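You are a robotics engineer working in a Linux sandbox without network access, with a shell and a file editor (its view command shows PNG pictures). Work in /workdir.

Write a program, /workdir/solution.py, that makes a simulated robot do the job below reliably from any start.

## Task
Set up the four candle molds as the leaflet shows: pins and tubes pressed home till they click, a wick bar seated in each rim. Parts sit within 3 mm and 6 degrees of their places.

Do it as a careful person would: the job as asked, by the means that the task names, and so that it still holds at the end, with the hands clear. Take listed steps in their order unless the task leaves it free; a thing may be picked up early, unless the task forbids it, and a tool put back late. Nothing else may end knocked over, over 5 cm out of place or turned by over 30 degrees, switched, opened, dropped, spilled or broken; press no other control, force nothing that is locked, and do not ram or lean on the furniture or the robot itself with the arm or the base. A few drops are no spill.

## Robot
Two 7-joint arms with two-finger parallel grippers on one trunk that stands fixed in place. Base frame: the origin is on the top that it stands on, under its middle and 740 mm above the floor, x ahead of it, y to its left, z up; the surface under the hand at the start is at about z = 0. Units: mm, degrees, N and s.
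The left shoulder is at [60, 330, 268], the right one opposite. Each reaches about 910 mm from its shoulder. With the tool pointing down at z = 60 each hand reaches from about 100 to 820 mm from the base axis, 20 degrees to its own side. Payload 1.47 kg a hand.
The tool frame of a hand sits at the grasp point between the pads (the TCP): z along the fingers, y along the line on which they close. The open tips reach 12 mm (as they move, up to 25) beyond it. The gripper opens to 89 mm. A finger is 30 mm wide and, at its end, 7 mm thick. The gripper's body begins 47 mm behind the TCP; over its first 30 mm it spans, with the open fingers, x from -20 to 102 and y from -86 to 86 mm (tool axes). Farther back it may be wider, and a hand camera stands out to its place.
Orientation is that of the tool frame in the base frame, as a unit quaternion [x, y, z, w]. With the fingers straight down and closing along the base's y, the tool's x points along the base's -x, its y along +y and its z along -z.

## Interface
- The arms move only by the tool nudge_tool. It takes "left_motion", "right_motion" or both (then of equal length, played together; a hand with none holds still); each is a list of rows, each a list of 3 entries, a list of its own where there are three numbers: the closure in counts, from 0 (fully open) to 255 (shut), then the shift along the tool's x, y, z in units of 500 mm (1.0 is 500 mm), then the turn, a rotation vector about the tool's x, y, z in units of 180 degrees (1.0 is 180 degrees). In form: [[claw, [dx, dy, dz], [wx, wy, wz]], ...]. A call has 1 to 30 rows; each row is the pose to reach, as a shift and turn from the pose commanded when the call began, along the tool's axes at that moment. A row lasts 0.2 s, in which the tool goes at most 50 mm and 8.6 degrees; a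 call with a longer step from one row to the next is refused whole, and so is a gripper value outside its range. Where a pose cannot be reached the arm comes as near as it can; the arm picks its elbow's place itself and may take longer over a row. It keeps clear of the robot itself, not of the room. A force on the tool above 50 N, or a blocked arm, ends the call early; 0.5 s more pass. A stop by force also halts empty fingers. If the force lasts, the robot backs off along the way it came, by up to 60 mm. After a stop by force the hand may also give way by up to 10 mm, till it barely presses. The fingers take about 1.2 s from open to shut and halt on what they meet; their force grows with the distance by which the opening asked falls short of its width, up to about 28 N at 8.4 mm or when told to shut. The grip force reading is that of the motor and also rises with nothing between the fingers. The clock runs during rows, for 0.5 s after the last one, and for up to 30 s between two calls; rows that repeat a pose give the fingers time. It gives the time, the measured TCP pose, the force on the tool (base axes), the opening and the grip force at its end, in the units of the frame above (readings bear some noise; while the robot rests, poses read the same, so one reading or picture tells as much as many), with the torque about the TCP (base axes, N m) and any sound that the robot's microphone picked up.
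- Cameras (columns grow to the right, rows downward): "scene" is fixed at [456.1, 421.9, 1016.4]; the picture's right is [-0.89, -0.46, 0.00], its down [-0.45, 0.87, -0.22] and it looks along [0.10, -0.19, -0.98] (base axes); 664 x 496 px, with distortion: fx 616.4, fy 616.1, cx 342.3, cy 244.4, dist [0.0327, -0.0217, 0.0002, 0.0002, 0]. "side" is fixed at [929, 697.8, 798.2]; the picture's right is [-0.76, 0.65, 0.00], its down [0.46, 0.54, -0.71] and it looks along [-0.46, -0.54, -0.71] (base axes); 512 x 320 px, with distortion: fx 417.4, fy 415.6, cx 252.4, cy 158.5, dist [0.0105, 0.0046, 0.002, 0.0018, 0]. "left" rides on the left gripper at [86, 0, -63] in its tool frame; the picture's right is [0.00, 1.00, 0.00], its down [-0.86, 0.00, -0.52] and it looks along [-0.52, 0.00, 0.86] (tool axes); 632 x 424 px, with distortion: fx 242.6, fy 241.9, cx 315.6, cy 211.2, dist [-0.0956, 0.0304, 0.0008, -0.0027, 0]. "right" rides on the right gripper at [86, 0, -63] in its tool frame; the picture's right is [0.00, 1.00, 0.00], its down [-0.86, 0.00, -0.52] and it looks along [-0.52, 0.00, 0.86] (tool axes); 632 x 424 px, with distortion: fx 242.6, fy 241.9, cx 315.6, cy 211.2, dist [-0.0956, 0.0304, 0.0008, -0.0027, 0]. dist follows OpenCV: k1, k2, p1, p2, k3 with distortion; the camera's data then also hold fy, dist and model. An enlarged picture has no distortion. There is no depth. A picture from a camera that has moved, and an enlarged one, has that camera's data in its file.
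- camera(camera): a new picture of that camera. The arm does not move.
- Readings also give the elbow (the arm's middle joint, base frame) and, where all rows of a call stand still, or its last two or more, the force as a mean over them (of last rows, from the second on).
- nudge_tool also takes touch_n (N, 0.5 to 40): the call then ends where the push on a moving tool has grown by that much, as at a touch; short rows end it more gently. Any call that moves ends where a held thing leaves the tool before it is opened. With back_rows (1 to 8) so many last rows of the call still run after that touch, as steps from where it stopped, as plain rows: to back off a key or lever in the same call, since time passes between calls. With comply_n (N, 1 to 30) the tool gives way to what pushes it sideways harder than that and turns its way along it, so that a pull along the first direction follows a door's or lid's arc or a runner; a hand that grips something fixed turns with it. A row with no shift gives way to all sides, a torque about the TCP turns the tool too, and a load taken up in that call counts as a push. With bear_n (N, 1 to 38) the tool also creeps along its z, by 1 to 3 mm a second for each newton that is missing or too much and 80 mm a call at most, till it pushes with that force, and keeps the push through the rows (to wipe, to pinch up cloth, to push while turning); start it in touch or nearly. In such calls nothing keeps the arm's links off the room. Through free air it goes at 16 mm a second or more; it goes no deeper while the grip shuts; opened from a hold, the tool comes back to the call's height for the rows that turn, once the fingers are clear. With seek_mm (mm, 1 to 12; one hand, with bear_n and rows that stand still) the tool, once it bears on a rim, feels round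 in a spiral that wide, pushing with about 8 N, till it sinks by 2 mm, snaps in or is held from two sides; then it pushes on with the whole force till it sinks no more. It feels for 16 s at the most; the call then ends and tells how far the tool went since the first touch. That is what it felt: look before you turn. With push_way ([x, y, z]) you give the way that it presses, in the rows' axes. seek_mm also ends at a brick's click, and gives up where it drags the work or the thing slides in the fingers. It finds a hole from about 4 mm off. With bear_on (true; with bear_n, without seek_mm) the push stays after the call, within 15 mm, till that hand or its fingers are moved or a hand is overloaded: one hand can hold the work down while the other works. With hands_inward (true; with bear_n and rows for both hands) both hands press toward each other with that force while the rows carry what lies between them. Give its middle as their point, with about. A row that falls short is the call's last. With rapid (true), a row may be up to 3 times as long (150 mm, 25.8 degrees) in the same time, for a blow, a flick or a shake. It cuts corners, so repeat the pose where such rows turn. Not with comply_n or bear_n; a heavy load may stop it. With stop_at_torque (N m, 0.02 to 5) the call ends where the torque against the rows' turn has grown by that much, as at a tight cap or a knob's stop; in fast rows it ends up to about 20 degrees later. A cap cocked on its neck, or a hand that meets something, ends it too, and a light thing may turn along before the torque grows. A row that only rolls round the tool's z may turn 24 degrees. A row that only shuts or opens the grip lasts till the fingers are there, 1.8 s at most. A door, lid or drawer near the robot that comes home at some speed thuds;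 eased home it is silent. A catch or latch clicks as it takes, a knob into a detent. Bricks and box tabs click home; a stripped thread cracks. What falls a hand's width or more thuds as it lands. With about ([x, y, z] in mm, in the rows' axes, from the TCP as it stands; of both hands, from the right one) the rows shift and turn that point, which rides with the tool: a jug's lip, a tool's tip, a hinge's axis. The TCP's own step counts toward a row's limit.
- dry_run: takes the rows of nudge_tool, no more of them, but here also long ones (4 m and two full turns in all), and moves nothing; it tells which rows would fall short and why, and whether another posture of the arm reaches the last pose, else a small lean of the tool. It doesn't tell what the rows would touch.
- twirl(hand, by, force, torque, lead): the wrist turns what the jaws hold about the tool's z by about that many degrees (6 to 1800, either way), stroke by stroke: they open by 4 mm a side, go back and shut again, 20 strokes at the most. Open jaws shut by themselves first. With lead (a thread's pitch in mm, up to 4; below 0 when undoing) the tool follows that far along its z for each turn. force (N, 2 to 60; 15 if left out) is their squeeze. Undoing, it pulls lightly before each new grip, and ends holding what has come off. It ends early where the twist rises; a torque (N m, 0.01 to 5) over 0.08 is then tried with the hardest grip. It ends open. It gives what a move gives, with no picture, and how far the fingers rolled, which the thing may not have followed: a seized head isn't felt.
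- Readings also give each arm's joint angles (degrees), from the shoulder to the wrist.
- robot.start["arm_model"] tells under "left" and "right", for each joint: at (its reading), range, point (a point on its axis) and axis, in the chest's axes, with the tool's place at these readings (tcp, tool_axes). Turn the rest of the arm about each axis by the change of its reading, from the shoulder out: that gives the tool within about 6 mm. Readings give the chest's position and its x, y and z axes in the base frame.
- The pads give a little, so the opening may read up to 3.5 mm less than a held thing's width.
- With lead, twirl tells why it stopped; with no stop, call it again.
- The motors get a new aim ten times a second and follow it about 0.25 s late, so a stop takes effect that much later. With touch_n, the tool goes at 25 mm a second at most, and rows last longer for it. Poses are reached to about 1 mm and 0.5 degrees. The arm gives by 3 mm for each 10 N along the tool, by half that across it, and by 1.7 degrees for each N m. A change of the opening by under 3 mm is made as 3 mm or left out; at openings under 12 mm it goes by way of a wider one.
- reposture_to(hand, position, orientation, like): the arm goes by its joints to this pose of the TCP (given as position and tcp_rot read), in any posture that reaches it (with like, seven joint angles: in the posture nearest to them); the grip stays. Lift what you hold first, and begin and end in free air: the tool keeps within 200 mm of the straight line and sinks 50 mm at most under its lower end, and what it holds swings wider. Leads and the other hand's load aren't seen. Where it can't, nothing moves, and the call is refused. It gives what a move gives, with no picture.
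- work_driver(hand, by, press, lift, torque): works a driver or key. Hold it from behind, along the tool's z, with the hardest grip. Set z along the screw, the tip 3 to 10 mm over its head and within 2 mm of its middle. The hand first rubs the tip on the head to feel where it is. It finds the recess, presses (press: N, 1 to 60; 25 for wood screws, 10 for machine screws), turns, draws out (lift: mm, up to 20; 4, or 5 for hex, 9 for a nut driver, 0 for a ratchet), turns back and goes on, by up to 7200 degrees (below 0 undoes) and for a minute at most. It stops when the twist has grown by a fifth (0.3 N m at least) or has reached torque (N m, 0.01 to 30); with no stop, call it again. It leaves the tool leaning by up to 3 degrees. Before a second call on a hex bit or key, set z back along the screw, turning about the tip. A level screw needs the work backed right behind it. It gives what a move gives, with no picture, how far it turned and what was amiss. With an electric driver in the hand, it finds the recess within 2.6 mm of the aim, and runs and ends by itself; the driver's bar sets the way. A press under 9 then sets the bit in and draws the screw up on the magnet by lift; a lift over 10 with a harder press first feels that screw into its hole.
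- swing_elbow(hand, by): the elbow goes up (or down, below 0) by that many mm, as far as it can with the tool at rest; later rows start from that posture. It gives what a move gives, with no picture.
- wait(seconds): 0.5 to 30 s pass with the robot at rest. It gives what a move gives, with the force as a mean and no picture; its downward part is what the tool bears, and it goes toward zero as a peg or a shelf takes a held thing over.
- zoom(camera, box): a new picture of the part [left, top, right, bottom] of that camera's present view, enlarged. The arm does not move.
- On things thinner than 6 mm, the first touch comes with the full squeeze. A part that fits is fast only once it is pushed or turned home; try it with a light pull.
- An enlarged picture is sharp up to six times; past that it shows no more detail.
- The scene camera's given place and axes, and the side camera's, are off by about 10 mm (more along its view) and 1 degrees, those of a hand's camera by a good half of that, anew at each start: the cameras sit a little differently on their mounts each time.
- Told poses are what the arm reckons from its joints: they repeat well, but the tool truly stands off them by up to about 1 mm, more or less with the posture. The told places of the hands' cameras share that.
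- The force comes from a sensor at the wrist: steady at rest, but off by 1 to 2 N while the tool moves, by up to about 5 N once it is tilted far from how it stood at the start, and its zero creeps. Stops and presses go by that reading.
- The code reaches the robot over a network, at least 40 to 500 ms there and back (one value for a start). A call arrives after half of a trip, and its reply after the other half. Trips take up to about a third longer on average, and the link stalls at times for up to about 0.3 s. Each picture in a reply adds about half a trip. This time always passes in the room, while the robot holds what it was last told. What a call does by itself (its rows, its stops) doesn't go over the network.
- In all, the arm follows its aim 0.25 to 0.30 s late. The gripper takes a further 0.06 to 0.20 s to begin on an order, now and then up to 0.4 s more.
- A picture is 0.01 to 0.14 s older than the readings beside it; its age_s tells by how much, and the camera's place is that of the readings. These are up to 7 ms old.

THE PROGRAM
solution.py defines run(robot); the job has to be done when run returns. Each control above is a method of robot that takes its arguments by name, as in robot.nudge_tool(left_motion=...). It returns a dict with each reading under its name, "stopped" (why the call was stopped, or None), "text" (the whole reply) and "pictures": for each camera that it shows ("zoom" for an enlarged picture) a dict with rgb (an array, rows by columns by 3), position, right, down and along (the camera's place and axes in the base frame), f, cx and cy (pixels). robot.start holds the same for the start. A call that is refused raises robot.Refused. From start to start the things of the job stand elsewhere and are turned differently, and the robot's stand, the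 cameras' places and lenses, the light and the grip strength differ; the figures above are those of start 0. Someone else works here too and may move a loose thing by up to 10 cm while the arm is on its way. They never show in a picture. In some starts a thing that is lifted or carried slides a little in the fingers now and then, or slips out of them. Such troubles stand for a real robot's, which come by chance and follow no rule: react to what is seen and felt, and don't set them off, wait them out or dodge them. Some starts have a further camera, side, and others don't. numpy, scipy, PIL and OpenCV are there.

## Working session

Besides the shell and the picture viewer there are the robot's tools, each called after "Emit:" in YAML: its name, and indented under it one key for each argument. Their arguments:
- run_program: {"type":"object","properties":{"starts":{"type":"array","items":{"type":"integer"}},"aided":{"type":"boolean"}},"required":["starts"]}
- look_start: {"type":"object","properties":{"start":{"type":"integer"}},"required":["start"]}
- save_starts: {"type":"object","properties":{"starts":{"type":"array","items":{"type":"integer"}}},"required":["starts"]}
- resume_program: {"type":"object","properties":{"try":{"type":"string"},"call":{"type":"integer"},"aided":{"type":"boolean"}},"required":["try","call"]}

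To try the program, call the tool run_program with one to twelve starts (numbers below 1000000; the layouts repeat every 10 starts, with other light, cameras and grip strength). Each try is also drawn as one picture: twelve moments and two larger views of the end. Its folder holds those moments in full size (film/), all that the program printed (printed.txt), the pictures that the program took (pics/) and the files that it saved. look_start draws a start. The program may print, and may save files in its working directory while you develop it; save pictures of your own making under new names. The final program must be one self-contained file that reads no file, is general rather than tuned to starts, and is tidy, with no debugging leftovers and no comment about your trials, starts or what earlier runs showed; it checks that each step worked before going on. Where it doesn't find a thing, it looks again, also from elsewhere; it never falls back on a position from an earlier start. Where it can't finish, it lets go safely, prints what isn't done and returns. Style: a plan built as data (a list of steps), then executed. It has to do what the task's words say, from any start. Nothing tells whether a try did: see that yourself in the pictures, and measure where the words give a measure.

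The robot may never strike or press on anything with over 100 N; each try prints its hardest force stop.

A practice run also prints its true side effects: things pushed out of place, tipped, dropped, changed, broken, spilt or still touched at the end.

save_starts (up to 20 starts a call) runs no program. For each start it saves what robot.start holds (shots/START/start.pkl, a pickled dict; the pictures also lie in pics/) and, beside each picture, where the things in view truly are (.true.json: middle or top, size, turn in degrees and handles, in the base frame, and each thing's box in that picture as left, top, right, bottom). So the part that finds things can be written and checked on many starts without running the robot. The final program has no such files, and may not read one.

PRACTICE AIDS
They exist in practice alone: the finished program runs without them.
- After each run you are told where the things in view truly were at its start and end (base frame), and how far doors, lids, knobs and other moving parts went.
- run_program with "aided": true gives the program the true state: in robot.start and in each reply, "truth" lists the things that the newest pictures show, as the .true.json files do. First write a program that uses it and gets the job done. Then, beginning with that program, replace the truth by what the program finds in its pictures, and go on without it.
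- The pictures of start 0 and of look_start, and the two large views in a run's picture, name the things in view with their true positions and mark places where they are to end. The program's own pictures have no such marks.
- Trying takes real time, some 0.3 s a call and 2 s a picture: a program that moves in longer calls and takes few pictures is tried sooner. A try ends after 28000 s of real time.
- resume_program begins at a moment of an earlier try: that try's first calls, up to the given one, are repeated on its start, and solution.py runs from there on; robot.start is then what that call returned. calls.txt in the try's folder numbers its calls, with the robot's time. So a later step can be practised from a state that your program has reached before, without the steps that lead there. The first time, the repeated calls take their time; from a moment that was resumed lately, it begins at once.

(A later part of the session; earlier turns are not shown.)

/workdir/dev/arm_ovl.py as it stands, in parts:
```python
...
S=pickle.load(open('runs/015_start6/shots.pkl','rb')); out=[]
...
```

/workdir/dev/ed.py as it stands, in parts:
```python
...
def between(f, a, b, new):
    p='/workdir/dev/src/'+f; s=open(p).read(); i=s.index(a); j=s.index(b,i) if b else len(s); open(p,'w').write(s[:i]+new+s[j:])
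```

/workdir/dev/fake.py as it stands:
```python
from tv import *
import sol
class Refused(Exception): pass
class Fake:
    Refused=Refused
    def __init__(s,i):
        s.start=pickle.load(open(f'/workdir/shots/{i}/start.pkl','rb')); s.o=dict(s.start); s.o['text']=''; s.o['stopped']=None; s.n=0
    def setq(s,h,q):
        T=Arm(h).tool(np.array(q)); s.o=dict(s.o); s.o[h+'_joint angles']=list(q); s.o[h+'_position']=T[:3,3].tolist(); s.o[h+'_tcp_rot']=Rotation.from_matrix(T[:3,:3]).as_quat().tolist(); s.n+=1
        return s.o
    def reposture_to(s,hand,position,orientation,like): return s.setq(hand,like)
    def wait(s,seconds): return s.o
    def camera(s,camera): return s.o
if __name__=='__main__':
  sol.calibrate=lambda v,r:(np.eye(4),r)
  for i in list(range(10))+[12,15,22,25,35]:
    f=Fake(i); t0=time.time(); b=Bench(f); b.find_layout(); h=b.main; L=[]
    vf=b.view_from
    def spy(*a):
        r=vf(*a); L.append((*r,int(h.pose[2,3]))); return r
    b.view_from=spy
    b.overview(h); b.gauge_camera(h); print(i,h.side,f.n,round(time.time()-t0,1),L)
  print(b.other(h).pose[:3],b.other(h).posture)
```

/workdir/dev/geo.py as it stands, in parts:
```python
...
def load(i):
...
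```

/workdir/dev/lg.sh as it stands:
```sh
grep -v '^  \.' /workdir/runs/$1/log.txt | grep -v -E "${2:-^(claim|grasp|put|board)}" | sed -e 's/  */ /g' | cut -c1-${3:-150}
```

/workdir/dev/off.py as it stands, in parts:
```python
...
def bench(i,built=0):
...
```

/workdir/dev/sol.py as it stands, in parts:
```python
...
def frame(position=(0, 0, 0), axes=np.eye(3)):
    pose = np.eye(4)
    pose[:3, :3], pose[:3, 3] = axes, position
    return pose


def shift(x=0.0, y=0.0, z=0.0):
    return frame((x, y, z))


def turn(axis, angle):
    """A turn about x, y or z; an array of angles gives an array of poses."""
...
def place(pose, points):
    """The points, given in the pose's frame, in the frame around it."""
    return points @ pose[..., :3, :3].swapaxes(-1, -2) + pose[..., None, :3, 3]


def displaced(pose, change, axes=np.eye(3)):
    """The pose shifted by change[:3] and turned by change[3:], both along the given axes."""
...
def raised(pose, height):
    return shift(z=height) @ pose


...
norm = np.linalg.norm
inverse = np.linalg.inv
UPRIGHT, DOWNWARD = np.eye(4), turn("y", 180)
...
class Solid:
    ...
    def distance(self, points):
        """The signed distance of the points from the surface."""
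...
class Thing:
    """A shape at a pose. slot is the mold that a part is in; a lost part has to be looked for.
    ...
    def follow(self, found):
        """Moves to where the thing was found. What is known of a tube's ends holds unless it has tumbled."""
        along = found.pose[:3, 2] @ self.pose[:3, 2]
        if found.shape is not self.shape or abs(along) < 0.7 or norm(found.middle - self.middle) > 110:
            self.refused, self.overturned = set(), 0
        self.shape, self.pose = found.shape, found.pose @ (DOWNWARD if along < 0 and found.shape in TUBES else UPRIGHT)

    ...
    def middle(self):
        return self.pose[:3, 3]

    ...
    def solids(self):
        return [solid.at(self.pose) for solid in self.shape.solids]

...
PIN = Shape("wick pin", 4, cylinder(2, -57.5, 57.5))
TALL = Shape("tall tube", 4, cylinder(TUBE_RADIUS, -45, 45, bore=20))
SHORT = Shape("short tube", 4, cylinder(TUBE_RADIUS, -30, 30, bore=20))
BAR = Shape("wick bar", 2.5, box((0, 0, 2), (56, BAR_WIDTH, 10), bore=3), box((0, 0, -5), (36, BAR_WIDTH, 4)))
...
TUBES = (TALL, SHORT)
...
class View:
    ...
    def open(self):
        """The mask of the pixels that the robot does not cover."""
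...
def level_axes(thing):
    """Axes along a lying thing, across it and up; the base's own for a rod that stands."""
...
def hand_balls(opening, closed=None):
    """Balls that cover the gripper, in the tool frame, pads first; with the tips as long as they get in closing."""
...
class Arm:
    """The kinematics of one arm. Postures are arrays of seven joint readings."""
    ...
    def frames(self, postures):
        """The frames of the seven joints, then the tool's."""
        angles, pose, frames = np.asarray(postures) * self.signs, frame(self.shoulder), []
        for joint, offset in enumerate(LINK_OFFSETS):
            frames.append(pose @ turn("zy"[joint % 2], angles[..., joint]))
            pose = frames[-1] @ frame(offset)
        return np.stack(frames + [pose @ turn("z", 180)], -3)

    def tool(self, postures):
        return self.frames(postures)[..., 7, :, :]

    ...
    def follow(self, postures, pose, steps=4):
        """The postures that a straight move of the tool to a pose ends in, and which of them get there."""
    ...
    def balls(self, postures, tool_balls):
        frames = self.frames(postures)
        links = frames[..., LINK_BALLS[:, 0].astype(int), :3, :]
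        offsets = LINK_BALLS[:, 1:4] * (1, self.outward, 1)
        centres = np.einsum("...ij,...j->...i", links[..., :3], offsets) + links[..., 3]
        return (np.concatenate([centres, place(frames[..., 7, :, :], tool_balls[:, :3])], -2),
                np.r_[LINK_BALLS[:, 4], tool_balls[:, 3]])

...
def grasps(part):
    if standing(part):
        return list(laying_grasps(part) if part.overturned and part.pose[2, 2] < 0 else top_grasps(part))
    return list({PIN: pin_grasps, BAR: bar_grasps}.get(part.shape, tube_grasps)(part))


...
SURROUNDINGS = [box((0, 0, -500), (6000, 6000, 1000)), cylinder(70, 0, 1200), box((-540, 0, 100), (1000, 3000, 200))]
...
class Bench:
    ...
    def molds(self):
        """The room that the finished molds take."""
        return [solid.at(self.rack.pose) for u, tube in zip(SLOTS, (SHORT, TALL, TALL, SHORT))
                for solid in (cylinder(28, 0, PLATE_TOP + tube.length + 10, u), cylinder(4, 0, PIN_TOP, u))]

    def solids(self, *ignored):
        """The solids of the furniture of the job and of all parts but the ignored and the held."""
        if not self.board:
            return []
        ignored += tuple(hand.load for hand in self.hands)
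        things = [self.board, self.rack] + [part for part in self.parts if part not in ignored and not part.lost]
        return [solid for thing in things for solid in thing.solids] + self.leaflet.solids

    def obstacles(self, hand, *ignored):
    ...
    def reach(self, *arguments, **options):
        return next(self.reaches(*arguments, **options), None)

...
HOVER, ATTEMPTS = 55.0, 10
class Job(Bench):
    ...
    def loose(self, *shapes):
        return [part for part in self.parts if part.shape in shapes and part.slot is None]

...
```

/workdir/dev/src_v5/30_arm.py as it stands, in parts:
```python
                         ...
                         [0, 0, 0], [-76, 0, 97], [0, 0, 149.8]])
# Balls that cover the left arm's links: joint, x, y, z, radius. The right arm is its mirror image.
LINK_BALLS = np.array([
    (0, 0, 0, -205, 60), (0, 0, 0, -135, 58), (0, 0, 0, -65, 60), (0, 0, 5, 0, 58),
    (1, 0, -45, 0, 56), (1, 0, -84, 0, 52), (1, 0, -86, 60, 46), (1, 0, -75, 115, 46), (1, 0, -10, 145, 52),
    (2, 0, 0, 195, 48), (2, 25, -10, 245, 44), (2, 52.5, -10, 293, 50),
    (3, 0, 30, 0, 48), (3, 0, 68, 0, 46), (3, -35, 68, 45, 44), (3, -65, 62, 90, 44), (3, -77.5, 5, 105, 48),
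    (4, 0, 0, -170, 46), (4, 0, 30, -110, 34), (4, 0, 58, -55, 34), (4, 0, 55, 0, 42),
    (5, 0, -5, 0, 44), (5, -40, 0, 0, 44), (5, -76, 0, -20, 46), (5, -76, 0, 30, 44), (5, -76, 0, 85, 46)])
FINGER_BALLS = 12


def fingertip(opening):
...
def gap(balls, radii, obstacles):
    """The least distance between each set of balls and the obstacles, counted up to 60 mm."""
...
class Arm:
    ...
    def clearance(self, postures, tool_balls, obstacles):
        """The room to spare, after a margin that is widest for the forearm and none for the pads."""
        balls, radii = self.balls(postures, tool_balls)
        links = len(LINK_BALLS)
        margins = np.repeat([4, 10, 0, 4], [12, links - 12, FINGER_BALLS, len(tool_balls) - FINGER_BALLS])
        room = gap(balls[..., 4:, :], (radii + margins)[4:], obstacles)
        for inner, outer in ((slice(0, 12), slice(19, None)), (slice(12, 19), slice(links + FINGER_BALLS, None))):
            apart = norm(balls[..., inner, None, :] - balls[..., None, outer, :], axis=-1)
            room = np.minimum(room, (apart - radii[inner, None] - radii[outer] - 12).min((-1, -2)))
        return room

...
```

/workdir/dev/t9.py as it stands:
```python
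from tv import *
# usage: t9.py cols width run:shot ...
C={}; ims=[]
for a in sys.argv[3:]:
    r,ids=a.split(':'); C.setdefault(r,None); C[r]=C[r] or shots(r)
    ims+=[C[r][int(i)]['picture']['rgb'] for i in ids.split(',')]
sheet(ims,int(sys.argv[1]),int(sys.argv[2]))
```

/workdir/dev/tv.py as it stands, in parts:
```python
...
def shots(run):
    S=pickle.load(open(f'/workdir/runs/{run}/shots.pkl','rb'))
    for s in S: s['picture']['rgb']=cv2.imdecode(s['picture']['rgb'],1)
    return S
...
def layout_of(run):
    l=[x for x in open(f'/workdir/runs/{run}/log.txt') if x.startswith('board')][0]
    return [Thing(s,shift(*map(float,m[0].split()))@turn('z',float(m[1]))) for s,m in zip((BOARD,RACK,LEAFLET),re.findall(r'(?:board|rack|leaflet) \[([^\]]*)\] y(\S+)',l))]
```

```bash
cd /workdir; sed -n '/=== STEP fill \[.short tube., (0, 3)\] 0 call 692/,/call 717/p' runs/031_start59/log.txt | cut -c1-170; echo; awk '/^  \. (47[2-9]) /' runs/031_start64/log.txt | cut -c1-160; echo;  awk '/^  \. (79|8[0-9]|9[0-8]) /' runs/031_start65/log.txt | cut -c1-160; grep -E "shot" runs/031_start59/log.txt | tail -4
```

```text
=== STEP fill ['short tube', (0, 3)] 0 call 692
grasp short tube [ 931.6 -397.9   28.6] y151.7 t79.0 T[931.0, -398.0, 29.0] y61.0 t103 cost 1.3 tilt 41 open 70 (43, 49) False [ 12.  73. -30.  44.   8.  31.  34.]
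  . 693 repos r  [649.9, -293.2, 186.3] F [0.4, -0.3, 0.1] w 32.8 dq 0 [  -2   25    7   90   -3   65 -114]
  . 694 repos r  [730.2, -340.2, 153.2] F [0.0, -0.3, 0.1] w 32.8 dq 1 [  1  37  -3  79   0  56 -77]
  . 695 repos r  [797.8, -382.9, 126.8] F [-0.1, -0.4, -0.2] w 32.8 dq 0 [  5  49 -12  67   3  48 -40]
  . 696 repos r  [855.3, -402.3, 110.0] F [-0.3, -0.3, 0.2] w 32.8 dq 1 [  8  61 -21  56   5  39  -3]
  . 697 repos r  [901.8, -381.7, 98.5] F [0.1, -0.3, -0.2] w 32.8 dq 2 [ 12  73 -30  44   8  31  34]
  . 698 nudge r  [901.8, -381.6, 98.6] F [-0.1, -0.3, -0.1] w 70.0
  . 700 zoom {'camera': 'right', 'box': [207, 162, 421, 305]} shot 76
locate short tube [ 931.  -398.6   29.1] y152.6 t78.0 T[931.0, -398.0, 29.0] y61.0 t103 0.63 moved [-0.6 -0.7  0.5]
grasp short tube [ 931.  -398.6   29.1] y152.6 t78.0 T[931.0, -398.0, 29.0] y61.0 t103 cost 1.3 tilt 40 open 70 (43, 49) False [ 11.  73. -30.  44.  11.  32.  31.]
  . 701 nudge r  [901.0, -383.3, 99.4] F [-0.1, -0.3, -0.1] w 70.0
  . 702 nudge r 4 [900.6, -382.3, 51.9] F [-0.2, -0.4, 0.0] w 70.0
  . 703 nudge r 3 [900.8, -383.5, 45.4] F [-0.2, -0.4, 0.0] w 70.0
  . 704 nudge r  [901.2, -383.6, 45.3] F [-0.2, -0.4, -0.1] w 0.0
  . 705 nudge r  [901.2, -383.5, 45.2] F [-0.2, -0.4, 0.0] w 69.5
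  . 706 nudge r  [900.6, -383.6, 100.1] F [-0.1, -0.3, 0.0] w 69.5
!!! SETBACK the fingers did not get round the short tube
=== STEP fill ['short tube', (0, 3)] 1 call 706
  . 707 nudge r  [900.8, -382.6, 180.1] F [-0.2, -0.5, -0.3] w 69.5
  . 708 repos r  [862.6, -381.7, 190.8] F [-0.3, -0.6, 0.3] w 69.5 dq 1 [  6  57 -18  49  11  48   9]
  . 709 nudge r  [862.9, -381.7, 190.8] F [0.0, -0.5, 0.1] w 88.8
  . 711 camera {'camera': 'right'} shot 77
  . 712 repos r  [840.2, -435.0, 188.4] F [0.4, -0.3, 0.4] w 88.8 dq 1 [ -7  50  -7  60  27  45 -32]
  . 713 repos r  [817.0, -465.6, 213.2] F [-0.4, -0.2, -0.2] w 88.8 dq 1 [-20  44   6  70  41  42 -72]
  . 715 camera {'camera': 'right'} shot 78
claim short tube [ 944.5 -472.5   25. ] y-15.6 t89.1 T[945.0, -473.0, 24.0] y74.0 t90 0.58
  . 716 repos r  [529.5, -632.2, 347.6] F [-0.1, -0.6, 0.1] w 88.5 dq 3 [-43   4   3  98  20  66 -36]
  . 717 repos r  [183.1, -596.1, 368.6] F [0.0, -0.3, 0.1] w 88.8 dq 0 [-65 -35   0 125   0  90   0]
!!! SETBACK the short tube is out of reach
=== STEP fill ['short tube', (0, 3)] 2 call 717

  . 472 zoom {'camera': 'right', 'box': [176, 204, 460, 394]} shot 50
  . 473 nudge r  [636.5, -332.9, 75.0] F [1.0, -1.0, 0.1] w 46.7 the right upper arm leant on something, up to 8 N
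  . 474 nudge r 4 [635.3, -333.1, 44.1] F [0.7, -1.0, 0.1] w 46.7 the right upper arm leant on something, up to 23 N
  . 475 nudge r 3 [635.9, -332.3, 41.4] F [1.0, -1.0, -0.2] w 46.7 the right upper arm leant on something, up to 24 N stopped in row 5 (right hand): the force o
  . 476 nudge r  [635.8, -333.1, 41.5] F [0.8, -1.0, 0.6] w 64.0 the right upper arm leant on something, up to 19 N
  . 477 nudge r  [635.4, -333.8, 95.7] F [0.7, -1.0, 0.4] w 64.0 the right upper arm leant on something, up to 17 N
  . 479 zoom {'camera': 'right', 'box': [203, 219, 434, 374]} shot 51

  . 79 zoom {'camera': 'right', 'box': [215, 202, 405, 328]} shot 12
  . 80 repos r  [641.8, -181.6, 155.8] F [-0.1, 0.2, 0.3] w 76.9 dq 1 [ 27  22 -11 105 -11  42  80]
  . 81 repos r  [703.3, -270.8, 90.5] F [0.0, 0.2, 0.5] w 76.9 dq 0 [ 28  39 -27  94  25  42  44]
  . 82 repos r  [773.9, -358.3, 67.6] F [-0.1, 0.4, 0.2] w 76.9 dq 3 [ 28  56 -44  82  60  42   7]
  . 83 repos r  [845.6, -403.0, 83.2] F [0.1, 0.3, -0.2] w 77.2 dq 4 [ 29  73 -61  71  96  41 -30]
  . 84 repos r  [902.8, -366.1, 93.4] F [0.1, 0.1, 0.4] w 76.9 dq 5 [ 30  90 -77  60 132  41 -67]
  . 85 nudge r  [902.5, -367.3, 93.5] F [-0.1, 0.2, 0.4] w 86.1
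  . 87 zoom {'camera': 'right', 'box': [219, 221, 404, 346]} shot 13
  . 88 nudge r  [906.6, -366.2, 91.6] F [0.0, -0.1, 0.2] w 86.1
  . 89 nudge r 4 [906.7, -366.8, 44.1] F [0.0, 0.2, 0.5] w 86.1
  . 90 nudge r 3 [906.1, -367.0, 36.0] F [-0.1, 0.1, 0.3] w 86.1
  . 91 nudge r  [906.1, -367.0, 36.0] F [-0.2, 0.3, 0.1] w 59.7
  . 92 nudge r  [905.7, -366.5, 90.9] F [-0.2, 0.1, -0.2] w 59.7
  . 93 repos r  [851.3, -362.5, 89.0] F [0.0, 0.3, -0.1] w 59.7 dq 1 [ 35  75 -52  68 127   6 -64]
  . 94 repos r  [748.5, -285.1, 94.7] F [-0.1, 0.2, -0.1] w 59.7 dq 5 [ 43  63 -32  78 118 -28 -51]
  . 95 repos r  [620.6, -167.0, 162.3] F [0.1, -0.2, -0.1] w 59.7 dq 2 [ 51  52 -13  87 109 -62 -38]
  . 96 repos r  [422.3, -18.9, 81.3] F [0.1, 0.0, -0.4] w 59.7 dq 1 [ 63  51  10 102 107 -73 -28]
  . 98 zoom {'camera': 'right', 'box': [210, 203, 417, 342]} shot 14
  . 700 zoom {'camera': 'right', 'box': [207, 162, 421, 305]} shot 76
  . 711 camera {'camera': 'right'} shot 77
  . 715 camera {'camera': 'right'} shot 78
real 1567 cpu 125 calls 717 shots 79
```

```bash
cd /workdir; grep -h -o -E "the (left|right) [a-z ]+ (leant|struck|hit|bumped|touched)[^,]*" runs/02[5-9]*/log.txt runs/03*/log.txt | sort | uniq -c; for r in runs/02[7-9]* runs/03*; do grep -E "leant" $r/log.txt | awk -v r=$r '{print r, $2,$3}' | tr '\n' ' ' | sed -e "s#$r ##g" -e "s#^#$r: #"; [ -n "$(grep leant $r/log.txt)" ] && echo; done; cat runs/02[7-9]*/log.txt runs/03*/log.txt | grep -E '^  \. [0-9]+ (repos|nudge)' | sed -e 's/.* w [0-9.]*//' -e 's/dq [0-9]* \[[^]]*\]//' -e 's/[0-9.]\+/N/g' | sort | uniq -c | sort -rn | head -30 | cut -c1-200; cd dev; python3 t9.py 3 420 031_start59:76,77,78
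```

```text
     10 the right upper arm leant on something
runs/031_start54: 484 nudge 485 nudge 486 nudge 487 nudge 488 nudge 
runs/031_start64: 473 nudge 474 nudge 475 nudge 476 nudge 477 nudge 
  12500 
   6329  
   1016  stopped in row N (right hand): the force on the tool changed by as muc
    378  stopped in row N (right hand): the force on the tool changed by as mu
    143  heard: snap
    107  stopped in row N (left hand): the force on the tool changed by as much
     85  stopped in row N (right hand): the held thing left the tool; the comma
     75  heard: snap stopped in row N (right hand): the force on the tool changed by as muc
     52  stopped in row N (left hand): the force on the tool changed by as muc
     13  stopped in row N (left hand): the held thing left the tool; the comman
      9  heard: snap stopped in row N (left hand): the force on the tool changed by as much
      8  the right upper arm leant on something, up to N N
      5  right hand out of reach, approached as far as the arm can: row N (row 
      5  heard: snap stopped in row N (right hand): the held thing left the tool; the comma
      5   stopped (right hand): the held thing left the tool; the commanded pose
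      2  the right upper arm leant on something, up to N N stopped in row N (right hand): the force on the tool changed by as muc
      1  stopped in row N (right hand): the held thing left the tool; the comm
      1  heard: thud
      1  heard: snap stopped in row N (right hand): the force on the tool changed by as mu
      1  heard: snap stopped in row N (left hand): the held thing left the tool; the comman
      1  heard: snap stopped in row N (left hand): the force on the tool changed by as muc
```

View /workdir/dev/a.png

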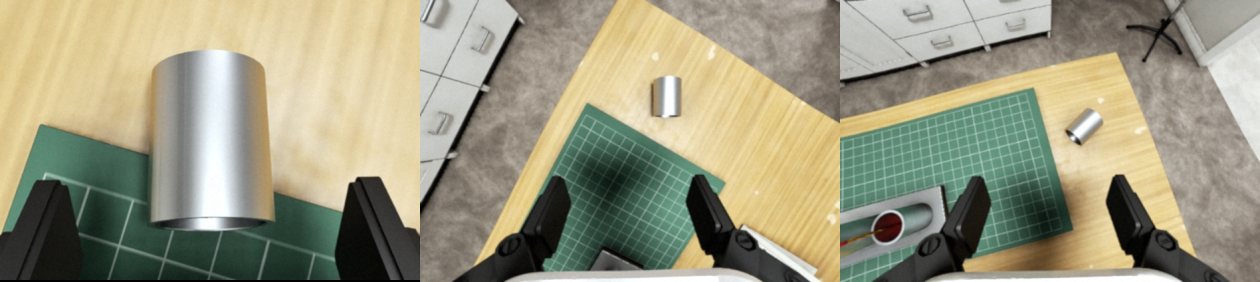

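```bash
cd /workdir/dev; awk '/^  \. (46[5-9]|47[0-2]) /' ../runs/031_start64/log.txt | cut -c1-160; grep -B3 "^  \. 468" ../runs/031_start64/log.txt | grep -v '^  \.' | cut -c1-200; cat > t33.py <<'E'
from tv import *
def rep(arm,q,leaf,tag):
    b,r=arm.balls(np.array(q,float),hand_balls(46)); d=leaf.solids[0].distance(b)-r; i=np.argsort(d)[:3]
    print(tag,np.array(q).round(),[(int(k),round(d[k])) for k in i],'local',place(inverse(leaf.pose),b[i[:1]])[0])
arm=Arm('right')
run='031_start64'; S=pickle.load(open(f'/workdir/runs/{run}/shots.pkl','rb')); leaf=layout_of(run)[2]
for i in (50,51): rep(arm,S[i]['state']['right_joint angles'],leaf,S[i]['n']); print(S[i]['state']['right_elbow'],arm.frames(np.array(S[i]['state']['right_joint angles']))[3,:3,3])
q=np.array([S[50]['state']['right_joint angles']],float); p=arm.tool(q[0])
for z in (75,44): rep(arm,arm.follow(q,raised(p,z-p[2,3]))[0][0],leaf,z)
run='031_start65'; S=pickle.load(open(f'/workdir/runs/{run}/shots.pkl','rb')); leaf=layout_of(run)[2]
for i in (12,13,14): rep(arm,S[i]['state']['right_joint angles'],leaf,S[i]['n'])
for q in ([27,22,-11,105,-11,42,80],[28,39,-27,94,25,42,44],[28,56,-44,82,60,42,7],[29,73,-61,71,96,41,-30],[30,90,-77,60,132,41,-67],[35,75,-52,68,127,6,-64],[43,63,-32,78,118,-28,-51]): rep(arm,q,leaf,'')
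q=np.array([S[13]['state']['right_joint angles']],float); p=arm.tool(q[0]); rep(arm,arm.follow(q,raised(p,36-p[2,3]))[0][0],leaf,36)
E
python3 t33.py; cat arm_ovl.py
```

```text
  . 465 nudge r 4 [632.1, -334.8, 57.1] F [-0.1, 0.3, 0.7] w 69.7
  . 466 nudge r 3 [631.8, -335.5, 48.6] F [0.3, 0.2, 0.6] w 69.7
  . 467 nudge r  [631.9, -335.4, 48.8] F [0.3, 0.0, 0.5] w 46.7
  . 468 nudge r  [632.7, -335.0, 103.8] F [0.1, 0.4, -0.2] w 46.7
  . 469 repos r  [613.4, -326.5, 86.5] F [0.8, -0.5, 0.3] w 46.7 dq 1 [ -3  49   6  67  -4  91 -92]
  . 470 repos r  [635.5, -333.0, 84.5] F [0.8, -1.0, 0.2] w 46.7 dq 1 [ -23   66   17   50   22  102 -133]
  . 472 zoom {'camera': 'right', 'box': [176, 204, 460, 394]} shot 50
472 [ -24.   65.   18.   51.   21.  101. -133.] [(8, 26), (3, 51), (9, 57)] local [-211.7    8.   329.1]
[329.0, -429.8, 345.8] [ 329.4 -429.7  346.2]
479 [ -24.   65.   19.   50.   21.  102. -132.] [(8, 26), (3, 51), (9, 57)] local [-211.3    6.6  330.2]
[327.9, -430.8, 349.0] [ 327.9 -431.4  348.9]
75 [ -24.   66.   18.   51.   21.  100. -133.] [(8, 25), (3, 51), (9, 56)] local [-211.1    8.6  327.3]
44 [ -23.   69.   18.   50.   21.   98. -134.] [(8, 21), (9, 50), (3, 51)] local [-209.3   11.1  320. ]
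79 [ 26.  19.  10. 120. -49.  51. 116.] [(3, 84), (2, 96), (4, 110)] local [-293.5 -154.7  268. ]
87 [ 29.  87. -72.  59. 129.  39. -69.] [(8, 19), (9, 36), (10, 62)] local [-274.7  -10.2  276.1]
98 [ 62.  51.  10. 102. 106. -74. -28.] [(3, 81), (2, 96), (8, 113)] local [-293.6 -151.7  268. ]
 [ 27  22 -11 105 -11  42  80] [(3, 84), (2, 96), (4, 110)] local [-293.5 -154.7  268. ]
 [ 28  39 -27  94  25  42  44] [(3, 83), (8, 88), (2, 96)] local [-293.5 -154.6  268. ]
 [ 28  56 -44  82  60  42   7] [(8, 56), (9, 80), (3, 83)] local [-278.7  -34.4  349.1]
 [ 29  73 -61  71  96  41 -30] [(8, 31), (9, 52), (3, 83)] local [-276.6  -16.1  310.4]
 [ 30  90 -77  60 132  41 -67] [(8, 21), (9, 35), (10, 57)] local [-277.7   -9.5  268. ]
 [ 35  75 -52  68 127   6 -64] [(8, 41), (9, 62), (3, 83)] local [-290.9  -13.2  305.5]
 [ 43  63 -32  78 118 -28 -51] [(8, 70), (3, 82), (9, 93)] local [-310.3  -24.4  333.8]
36 [ 26.  92. -71.  53. 134.  35. -71.] [(8, 10), (9, 22), (10, 45)] local [-267.6  -11.4  262. ]
import sys,glob; sys.path.insert(0,'dev')
from ovl import *
LINK=[(0,0,0,-110,62),(0,0,50,-50,58),(0,0,55,0,58),
(1,0,-55,0,58),(1,0,-60,65,48),(1,0,-30,125,48),(1,0,0,170,50),
(2,0,0,215,50),(2,25,35,255,50),(2,52.5,65,293,50),
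(3,0,-25,0,50),(3,-40,-25,50,50),(3,-77.5,0,105,48),(3,-77.5,0,160,46),
(4,0,10,-135,42),(4,0,45,-90,30),(4,0,60,-45,32),(4,0,55,0,42),
(5,0,-10,0,44),(5,-40,0,0,44),(5,-76,0,-5,44),(5,-76,0,45,42),(5,-76,0,90,42)]
S=pickle.load(open('runs/015_start6/shots.pkl','rb')); out=[]
L=[(list(p.values())[0],st) for n,c,p,st,tr in S if c=='scene']
for i in (5,2):
    s=pickle.load(open(f'shots/{i}/start.pkl','rb')); L.append((s['pictures']['side'],s))
for p,st in L:
    k=900/p['rgb'].shape[1]; im=cv2.resize(p['rgb'],None,fx=k,fy=k,interpolation=cv2.INTER_CUBIC)
    for h in SH:
      P,R=frames(h,st[h+'_joint angles'])
      for j,x,y,z,r in LINK:
        c=P[j]+R[j]@[x,y,z]; d=(c-p['position'])@p['along']
        if d>50: cv2.circle(im,tuple(((proj(p,c)+.5)*k).astype(int).tolist()),int(r*p['f']/d*k),[(255,0,0),(0,160,0),(0,0,255)][j%3],1)
    out.append(im[:560,:900] if len(out)>1 else im[:670,:900])
Image.fromarray(np.vstack([np.hstack(out[:2]),np.hstack(out[2:])])).save('dev/a.png')
```

```bash
cd /workdir/dev; cat > t34.py <<'E'
from tv import *
arm=Arm('right')
def rep(q,leaf,tag):
    F=arm.frames(np.array(q,float)); e=place(leaf.pose,np.array([(x,-39,265) for x in (-210,-190,-160,-120)]+[(-210,-39+45.4*k/3,265-89*k/3) for k in (1,2,3)]))
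    for j in (1,2): print(tag,j,(place(inverse(F[j]),e)*(1,-1,1)).round().tolist())
run='031_start64'; S=pickle.load(open(f'/workdir/runs/{run}/shots.pkl','rb')); leaf=layout_of(run)[2]
q=np.array([S[50]['state']['right_joint angles']],float); p=arm.tool(q[0])
for z in (84,75,44): rep(arm.follow(q,raised(p,z-p[2,3]))[0][0],leaf,z)
run='031_start65'; S=pickle.load(open(f'/workdir/runs/{run}/shots.pkl','rb')); leaf=layout_of(run)[2]
q=np.array([S[13]['state']['right_joint angles']],float); p=arm.tool(q[0]); rep(q[0],leaf,93); rep(arm.follow(q,raised(p,36-p[2,3]))[0][0],leaf,36)
print([t for t in S[9]['truth'] if 'leaf' in t['name']])
E
python3 t34.py; grep -h "^board" ../runs/031_start6[45]/log.txt | cut -c1-330; ls ../runs/031_start64/film
```

```text
84 1 [[48.0, 30.0, 95.0], [55.0, 41.0, 110.0], [65.0, 58.0, 133.0], [79.0, 80.0, 163.0], [78.0, 17.0, 91.0], [109.0, 5.0, 86.0], [139.0, -8.0, 81.0]]
84 2 [[36.0, 43.0, 95.0], [39.0, 56.0, 110.0], [44.0, 75.0, 133.0], [50.0, 101.0, 163.0], [69.0, 41.0, 91.0], [102.0, 39.0, 86.0], [134.0, 36.0, 81.0]]
75 1 [[46.0, 30.0, 96.0], [53.0, 41.0, 111.0], [63.0, 58.0, 134.0], [77.0, 81.0, 164.0], [77.0, 18.0, 92.0], [107.0, 5.0, 87.0], [138.0, -8.0, 83.0]]
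75 2 [[35.0, 43.0, 96.0], [38.0, 56.0, 111.0], [42.0, 75.0, 134.0], [48.0, 100.0, 164.0], [68.0, 41.0, 92.0], [100.0, 38.0, 87.0], [133.0, 36.0, 83.0]]
44 1 [[41.0, 31.0, 98.0], [47.0, 42.0, 114.0], [56.0, 59.0, 137.0], [68.0, 82.0, 167.0], [72.0, 18.0, 96.0], [103.0, 6.0, 93.0], [133.0, -7.0, 90.0]]
44 2 [[30.0, 42.0, 98.0], [32.0, 54.0, 114.0], [35.0, 73.0, 137.0], [39.0, 99.0, 167.0], [63.0, 39.0, 96.0], [96.0, 37.0, 93.0], [129.0, 34.0, 90.0]]
93 1 [[10.0, 60.0, 131.0], [11.0, 79.0, 136.0], [11.0, 108.0, 143.0], [11.0, 147.0, 152.0], [41.0, 56.0, 144.0], [71.0, 53.0, 157.0], [102.0, 49.0, 170.0]]
93 2 [[60.0, 8.0, 131.0], [79.0, 14.0, 136.0], [107.0, 22.0, 143.0], [144.0, 33.0, 152.0], [66.0, -22.0, 144.0], [72.0, -52.0, 157.0], [77.0, -82.0, 170.0]]
36 1 [[-3.0, 53.0, 134.0], [-3.0, 72.0, 140.0], [-3.0, 101.0, 148.0], [-4.0, 139.0, 159.0], [26.0, 49.0, 150.0], [56.0, 45.0, 166.0], [85.0, 40.0, 182.0]]
36 2 [[49.0, 20.0, 134.0], [67.0, 27.0, 140.0], [94.0, 37.0, 148.0], [130.0, 50.0, 159.0], [55.0, -9.0, 150.0], [61.0, -38.0, 166.0], [66.0, -66.0, 182.0]]
[{'name': 'candle mold leaflet', 'centre': [377.0, -446.0, 133.0], 'size': [420.0, 193.0, 265.0], 'yaw': 132.0, 'tilt': 0, 'foot_top_z': [0.0, 265.0]}]
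board [ 531.7 -316.9   -0. ] y-45.0 t0.0 T[532.0, -317.0, 17.0] y135.0 t0 rack [ 496.3 -352.2   -0. ] y-45.0 t0.0 T[496.0, -352.0, 22.0] y135.0 t0 leaflet [ 291.2 -556.5    0. ] y-57.6 t0.0 T[294.0, -555.0, 133.0] y122.0 t0 right fix [-2.51, -3.17, -2.03, 0.06, 0.42, 0.44]
board [ 637.1 -280.8    0. ] y-45.0 t0.0 T[638.0, -282.0, 17.0] y135.0 t0 rack [ 602.1 -316.8    0. ] y-45.0 t0.0 T[602.0, -317.0, 22.0] y135.0 t0 leaflet [ 373.8 -448.5    0. ] y-47.9 t0.0 T[377.0, -446.0, 133.0] y132.0 t0 right fix [-0.55, 1.94, -12.1, 0.18, 0.09, 0.39]
00_0s.png
01_34s.png
02_78s.png
03_149s.png
04_209s.png
05_324s.png
06_450s.png
07_693s.png
08_810s.png
09_950s.png
10_1173s.png
11_1361s.png
```

View /workdir/runs/031_start64/film.png

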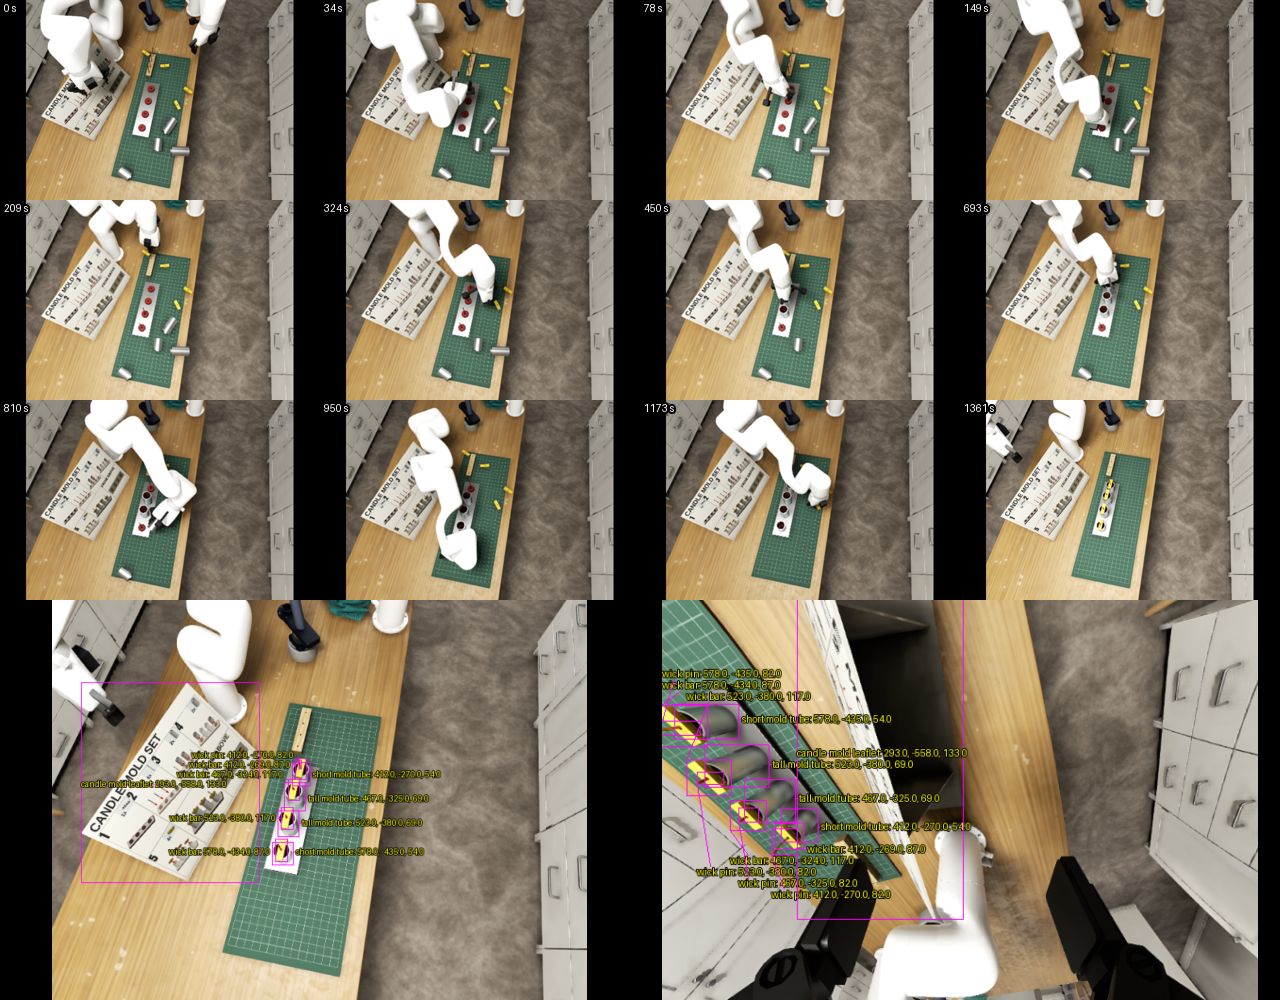

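```bash
cd /workdir/dev; cat > t35.py <<'E'
from off import *
np.set_printoptions(precision=0,suppress=True,linewidth=170)
for i in map(int,sys.argv[1:]):
    j=bench(i); h=j.main; out=[]
    for p in j.loose(PIN,*TUBES,BAR):
        c=j.reach(h,grasps(p),j.obstacles(h),HOVER)
        if not c: out.append(f'NONE {p.shape.name}{p.middle}')
        elif c[0].cost>2.5: out.append(f'{p.shape.name[:5]}{p.middle[:2]} c{c[0].cost:.1f}'+(str(c[1]) if norm(p.middle-h.arm.shoulder)>850 else ''))
    print(i,*out)
E
python3 t35.py 0 1 2 3 4 5 6 7 8 9; python3 - <<'E'
from ed import *
between('30_arm.py','# Balls that cover the left','FINGER_BALLS','''# Balls that cover the left arm's links: joint, x, y, z, radius. The right arm is its mirror image.
UPPER_ARM = [(0, 0, 0, -205, 60), (0, 0, 0, -135, 58), (0, 0, 0, -65, 60), (0, 0, 5, 0, 58),
             (1, 0, -45, 0, 56), (1, 0, -84, 0, 52), (1, 0, -86, 60, 46), (1, 0, -75, 115, 46),
             (1, 0, 0, 55, 60), (1, 0, 0, 100, 60), (1, 0, 0, 145, 60),
             (2, 0, 0, 195, 58), (2, 25, -5, 245, 54), (2, 52.5, -10, 293, 54)]
FOREARM = [(3, 0, 30, 0, 48), (3, 0, 68, 0, 46), (3, -35, 68, 45, 44), (3, -65, 62, 90, 44), (3, -38, 0, 52, 48),
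           (3, -77.5, 5, 105, 48), (4, 0, 0, -170, 46), (4, 0, 15, -115, 46)]
WRIST = [(4, 0, 0, -60, 44), (4, 0, 58, -55, 34), (4, 0, 55, 0, 42),
         (5, 0, -5, 0, 44), (5, -40, 0, 0, 44), (5, -76, 0, -20, 46), (5, -76, 0, 30, 44), (5, -76, 0, 85, 46)]
LINK_BALLS = np.array(UPPER_ARM + FOREARM + WRIST)
''')
between('30_arm.py','        links = len(LINK_BALLS)','            apart = norm(balls','''        elbow, wrist, tool, body = np.cumsum([len(UPPER_ARM), len(FOREARM), len(WRIST), FINGER_BALLS])
        margins = np.repeat([4, 10, 0, 4], np.diff([0, elbow, tool, body, len(radii)]))
        room = gap(balls[..., 4:, :], (radii + margins)[4:], obstacles)
        for inner, outer in ((slice(0, elbow), slice(wrist + 1, None)), (slice(elbow, wrist - 1), slice(body, None))):
''')
E
sh build.sh; echo; python3 t35.py 0 1 2 3 4 5 6 7 8 9
```

```text
0 wick [247. 325.] c2.8 wick [410. 373.] c3.5 wick [283. 155.] c5.3
1 wick [257. -24.] c4.3 tall [ 711. -565.] c2.9
2 short[ 573. -495.] c3.3
3 wick [385. -98.] c4.3 wick [ 344. -196.] c4.3
4
5 short[ 857. -451.] c4.0 NONE short tube[ 915. -365.   31.]
6 wick [249. 144.] c5.1 wick [152. 247.] c5.8
7 wick [ 346. -197.] c2.8 short[ 930. -372.] c5.8[ 16.  80. -40.  45. -20.  16.  72.] tall [ 761. -575.] c6.0
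8
9 wick [346.  -1.] c5.1 wick [ 518. -323.] c4.6

0 wick [247. 325.] c2.8 wick [410. 373.] c3.5 wick [283. 155.] c5.3
1 wick [257. -24.] c4.3 tall [ 711. -565.] c2.9
2 short[ 573. -495.] c3.3
3 wick [385. -98.] c4.3 wick [ 344. -196.] c4.3
4
5 short[ 857. -451.] c4.0 NONE short tube[ 915. -365.   31.]
6 wick [249. 144.] c5.1 wick [152. 247.] c5.8
7 wick [ 346. -197.] c2.8 short[ 930. -372.] c5.8[ 17.  81. -44.  46. -13.  15.  68.] tall [ 761. -575.] c6.0
8
9 wick [346.  -1.] c5.1 wick [ 518. -323.] c4.6
```

```bash
cd /workdir; for s in 68 55 62 63 59; do echo == $s; sh dev/lg.sh 031_start$s '^(board|  bear|lowered|touch|mold|tip|gripped|check|===|put|down|in hand)' 105 | grep -B1 -A1 -E "SETBACK.*(not where|get round)" ; done; grep -B8 "get round" runs/031_start68/log.txt | cut -c1-120
```

```text
== 68
grasp wick bar [508.9 119.3 15.6] y169.2 t0.5 T[509.0, 120.0, 15.0] y-11.0 t0 cost 0.0 tilt 1 open 34 (16
!!! SETBACK the fingers did not get round the wick bar
claim wick bar [460.1 45.8 16.7] y163.5 t14.2 T[460.0, 47.0, 15.0] y-17.0 t0 0.87
== 55
locate short tube [ 811.2 -420.8 34. ] y45.1 t78.2 T[827.0, -374.0, 32.0] y69.0 t90 0.26 moved [-41.1 35.
!!! SETBACK the short tube is not where it was
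recheck tall tube [ 736.8 -550. 31.9] y-90.6 t89.0 T[736.0, -551.0, 31.0] y179.0 t90 0.63 [1.7 0.3 1. ]
== 62
grasp short tube [ 586.1 -531.5 38.3] y-75.1 t0.0 T[586.0, -533.0, 38.0] y-37.0 t0 cost 0 tilt 0 open 68 
!!! SETBACK the short tube is not where it was
claim short tube [ 673.9 -548.9 38.5] y57.1 t0.0 T[674.0, -550.0, 38.0] y-36.0 t0 0.83
== 63
locate short tube [ 555.4 -151.7 37.6] y151.9 t0.1 T[533.0, -112.0, 38.0] y69.0 t0 0.51 moved [ 66.5 -69.
!!! SETBACK the short tube is not where it was
recheck wick bar [ 432.7 -263.2 12.2] y-47.3 t7.8 T[434.0, -262.0, 15.0] y133.0 t0 0.82 [-0.8 -0.8 -3.6]
== 59
locate short tube [457.4 -40.5 38.5] y-76.7 t0.1 T[722.0, -190.0, 32.0] y24.0 t90 0.27 moved [-21.9 -38.2
!!! SETBACK the tall tube is not where it was
recheck wick bar [588.1 -15.1 14.8] y112.5 t18.1 T[586.0, -16.0, 15.0] y-68.0 t0 0.8 [ 1.2 -0.5 0.9]
--
grasp short tube [ 931. -398.6 29.1] y152.6 t78.0 T[931.0, -398.0, 29.0] y61.0 t103 cost 1.3 tilt 40 open
!!! SETBACK the fingers did not get round the short tube
claim short tube [ 944.5 -472.5 25. ] y-15.6 t89.1 T[945.0, -473.0, 24.0] y74.0 t90 0.58
locate wick bar [508.9 119.3  15.6] y169.2 t0.5 T[509.0, 120.0, 15.0] y-11.0 t0 0.97 moved [-0.3  0.2 -0.7]
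grasp wick bar [508.9 119.3  15.6] y169.2 t0.5 T[509.0, 120.0, 15.0] y-11.0 t0 cost 0.0 tilt 1 open 34 (16, 20) True [ 3
  . 615 nudge r  [508.4, 119.0, 95.4] F [-0.7, -0.2, 0.2] w 34.4
  . 616 nudge r 4 [508.8, 120.0, 47.8] F [-0.6, -0.3, 0.0] w 34.4
  . 617 nudge r 3 [508.8, 119.7, 39.9] F [-0.7, 0.0, 0.0] w 34.4
  . 618 nudge r  [508.7, 119.9, 39.9] F [-0.5, -0.1, 0.0] w 0.0
  . 619 nudge r  [508.7, 119.9, 39.9] F [-0.7, 0.0, 0.0] w 34.0
  . 620 nudge r  [508.7, 119.5, 94.5] F [-0.6, 0.1, 0.2] w 34.0
!!! SETBACK the fingers did not get round the wick bar
```

```bash
cd /workdir; sh dev/lg.sh 031_start59 '^(board|  bear|lowered|touch|mold|tip|gripped|check|===|in hand)' 125 | grep -B6 -A5 -E "SETBACK.*(not where)"; cd dev; cat > t36.py <<'E'
from off import *
j=bench(9); h=j.main; O=SURROUNDINGS
for shape in (SHORT,TALL):
  for z in (23,):
    print(shape.name,z)
    for skew in (0,15,30,45,60,75,90,-30,-60):
        row=[]
        for d in range(840,961,15):
            p=Thing(shape,shift(60+d,-330,z)@turn('z',skew)@turn('y',90)); c=j.reach(h,grasps(p),O+p.solids,HOVER,1)
            row.append(f'{c[0].cost:4.1f}' if c else '   -')
            if not c: break
        print(f'{skew:4d}',*row,flush=True)
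E
time python3 t36.py
```

```text
grasp tall tube [488.5 -12.2 55.5] y34.8 t179.7 T[489.0, -13.0, 53.0] y-96.0 t180 cost 0.0 tilt 38 open 70 (43, 49) False [ 5
locate tall tube [484. -9.7 52.2] y157.6 t0.2 T[489.0, -13.0, 53.0] y-96.0 t180 0.77 moved [-4.5 2.5 -3.3]
grasp tall tube [484. -9.7 52.2] y-22.4 t179.8 T[489.0, -13.0, 53.0] y-96.0 t180 cost 0.0 tilt 38 open 70 (43, 49) False [ 6.
put [479.3 -2.2 8. ] cost 0.9 [ 50. 41. 9. 91. -50. 85. 141.]
down at -0.1
locate short tube [457.4 -40.5 38.5] y-76.7 t0.1 T[722.0, -190.0, 32.0] y24.0 t90 0.27 moved [-21.9 -38.2 7.6]
!!! SETBACK the tall tube is not where it was
recheck wick bar [588.1 -15.1 14.8] y112.5 t18.1 T[586.0, -16.0, 15.0] y-68.0 t0 0.8 [ 1.2 -0.5 0.9]
recheck wick bar [345.9 -2.3 15.3] y-43.9 t13.7 T[347.0, -1.0, 15.0] y-42.0 t0 0.84 [-2.1 -0.8 0.5]
recheck wick bar [571.6 95.1 5.7] y-37.5 t7.3 T[570.0, 94.0, 7.0] y-37.0 t0 0.8 [ 0.2 0.3 -0.2]
claim tall tube [476.8 -3.5 31.3] y119.7 t88.6 T[477.0, -3.0, 32.0] y-150.0 t90 0.66
grasp tall tube [476.8 -3.5 31.3] y-60.3 t91.4 T[477.0, -3.0, 32.0] y-150.0 t90 cost 0.9 tilt 53 open 78 (43, 49) False [ 7. 
short tube 23
   0  0.0  0.0  0.0  0.3  0.9    -
  15  0.0  0.0  0.0  0.3  1.3    -
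  30  0.0  0.0  0.3  1.3  2.2    -
  45  0.3  0.9  1.7  4.4  9.4    -
  60  2.3  3.6  4.8  8.9    -
  75  4.0  4.2  4.5  5.5    -
  90  4.0  4.2  4.3  5.5    -
 -30  0.0  0.0  0.3  1.3  2.2    -
 -60  2.3  3.6  4.8  8.9    -
tall tube 23
   0  0.0  0.0  0.0  0.5  1.1  1.6    -
  15  0.0  0.0  0.0  0.5  1.1  2.0    -
  30  0.0  0.0  0.5  1.6  2.1  3.4    -
  45  0.5  0.9  2.0  2.9  5.7    -
  60  2.5  3.6  5.2  9.7    -
  75  9.2  9.7    -
  90    -
 -30  0.0  0.0  0.5  1.6  2.1  3.4    -
 -60  2.5  3.6  5.2  9.7    -
real	0m44.141s
user	0m43.935s
sys	0m0.064s
```

```bash
cd /workdir/dev; cat > t37.py <<'E'
from off import *
np.set_printoptions(precision=0,suppress=True,linewidth=170)
j=bench(9,2); h=j.main
p=min(j.loose(SHORT),key=lambda p:-p.middle[0]); p.pose=shift(944.5,-472.5,23.5)@turn('z',-15.6)@turn('y',90)
O=j.obstacles(h); level=frame(p.middle,level_axes(p)); print(level[:3,0])
print('no leaflet',bool(j.reach(h,grasps(p),O[:3]+p.solids,HOVER,1)), 'hover0', bool(j.reach(h,grasps(p),O,0,1)))
n=0
for off,tilt,flip,skew,back,roll in itertools.product((26,33,40),(44,52,60,68,76),(0,180),(0,15,-15,30,-30),(13,19),(0,20,-20)):
    for sgn in (1,):
        way=turn('x',roll)@turn('y',-tilt)@DOWNWARD@turn('z',flip)@shift(z=-back)
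        pose=level@shift(-off)@turn('z',skew)@way
        c=j.reach(h,[(0,pose,hand_balls(70+abs(skew)/2,46))],O,20,1)
        if c:
            n+=1
            if n%4==0 and n<120: print(off,tilt,flip,skew,back,roll,c[1],pose[:3,3])
print(n)
E
time python3 t37.py
```

```text
[ 1. -0.  0.]
no leaflet True hover0 False
40 44 180 0 19 0 [ 13.  80. -46.  49.  65.  23. -18.] [ 893. -458.   37.]
40 52 180 -15 13 0 [ 15.  83. -46.  52.  28.  11.  28.] [ 897. -457.   32.]
40 60 180 -15 13 0 [ 16.  83. -48.  58.   3.   0.  55.] [ 896. -456.   30.]
13
real	0m6.696s
user	0m6.718s
sys	0m0.075s
```

```bash
cd /workdir/dev; cat > t38.py <<'E'
from off import *
np.set_printoptions(precision=0,suppress=True,linewidth=170)
rng=np.random.default_rng(0)
for i in map(int,sys.argv[1:]):
  j=bench(i); h=j.main; p=min(j.loose(*TUBES),key=lambda p:-norm(p.middle-h.arm.shoulder)); P=p.pose; L=j.leaflet.pose; print(i,p.shape.name,p.middle)
  others=[o for o in j.loose(PIN,*TUBES,BAR) if o is not p]
  for k in range(5):
    p.pose=displaced(P,rng.normal(size=6)*(1.5,1.5,1,0,0,1)*(k>0)); j.leaflet.pose=displaced(L,rng.normal(size=6)*(3,3,0,0,0,.5)*(k>0))
    for O in (j.obstacles(h),j.obstacles(h,*others),j.obstacles(h,*others)+j.molds()):
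        c=j.reach(h,grasps(p),O,HOVER)
        if c:
            q=h.arm.follow(c[1][None],c[0].pose)[0][0]; b,r=h.arm.balls(q,hand_balls(80))
            print(f'  c{c[0].cost:.1f}',c[1],round((j.leaflet.solids[0].distance(b)-r).min()),end='')
        else: print('  NONE',end='')
    print()
E
time python3 t38.py 5 7
```

```text
5 short tube [ 915. -365.   31.]
  NONE  NONE  NONE
  NONE  NONE  NONE
  NONE  NONE  NONE
  NONE  NONE  NONE
  NONE  NONE  NONE
7 short tube [ 930. -372.   31.]
  c5.8 [ 17.  81. -44.  46. -13.  15.  68.] 13  c5.8 [ 19.  82. -47.  46.  -6.  15.  64.] 15  c6.5 [ 13.  77. -33.  45. -21.  20.  66.] 11
  c6.5 [ 18.  79. -43.  48. -14.  14.  68.] 15  c5.8 [ 21.  84. -53.  48.  -6.  10.  70.] 12  c8.9 [ 15.  76. -36.  48. -15.  17.  62.] 15
  c5.7 [ 17.  79. -41.  46.  -4.  16.  56.] 14  c5.7 [ 18.  80. -44.  46.   3.  16.  52.] 16  c6.5 [ 14.  75. -32.  48. -22.  17.  66.] 16
  c6.5 [ 14.  77. -36.  46. -15.  18.  63.] 18  c5.8 [ 15.  79. -39.  46. -22.  15.  72.] 14  c6.5 [ 13.  77. -31.  45. -23.  18.  66.] 15
  c5.7 [ 15.  78. -37.  46. -13.  18.  63.] 18  c5.7 [ 15.  78. -37.  46. -13.  18.  63.] 18  c6.3 [ 15.  78. -36.  44.  -5.  22.  53.] 19
real	0m56.401s
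user	0m55.711s
sys	0m0.088s
```

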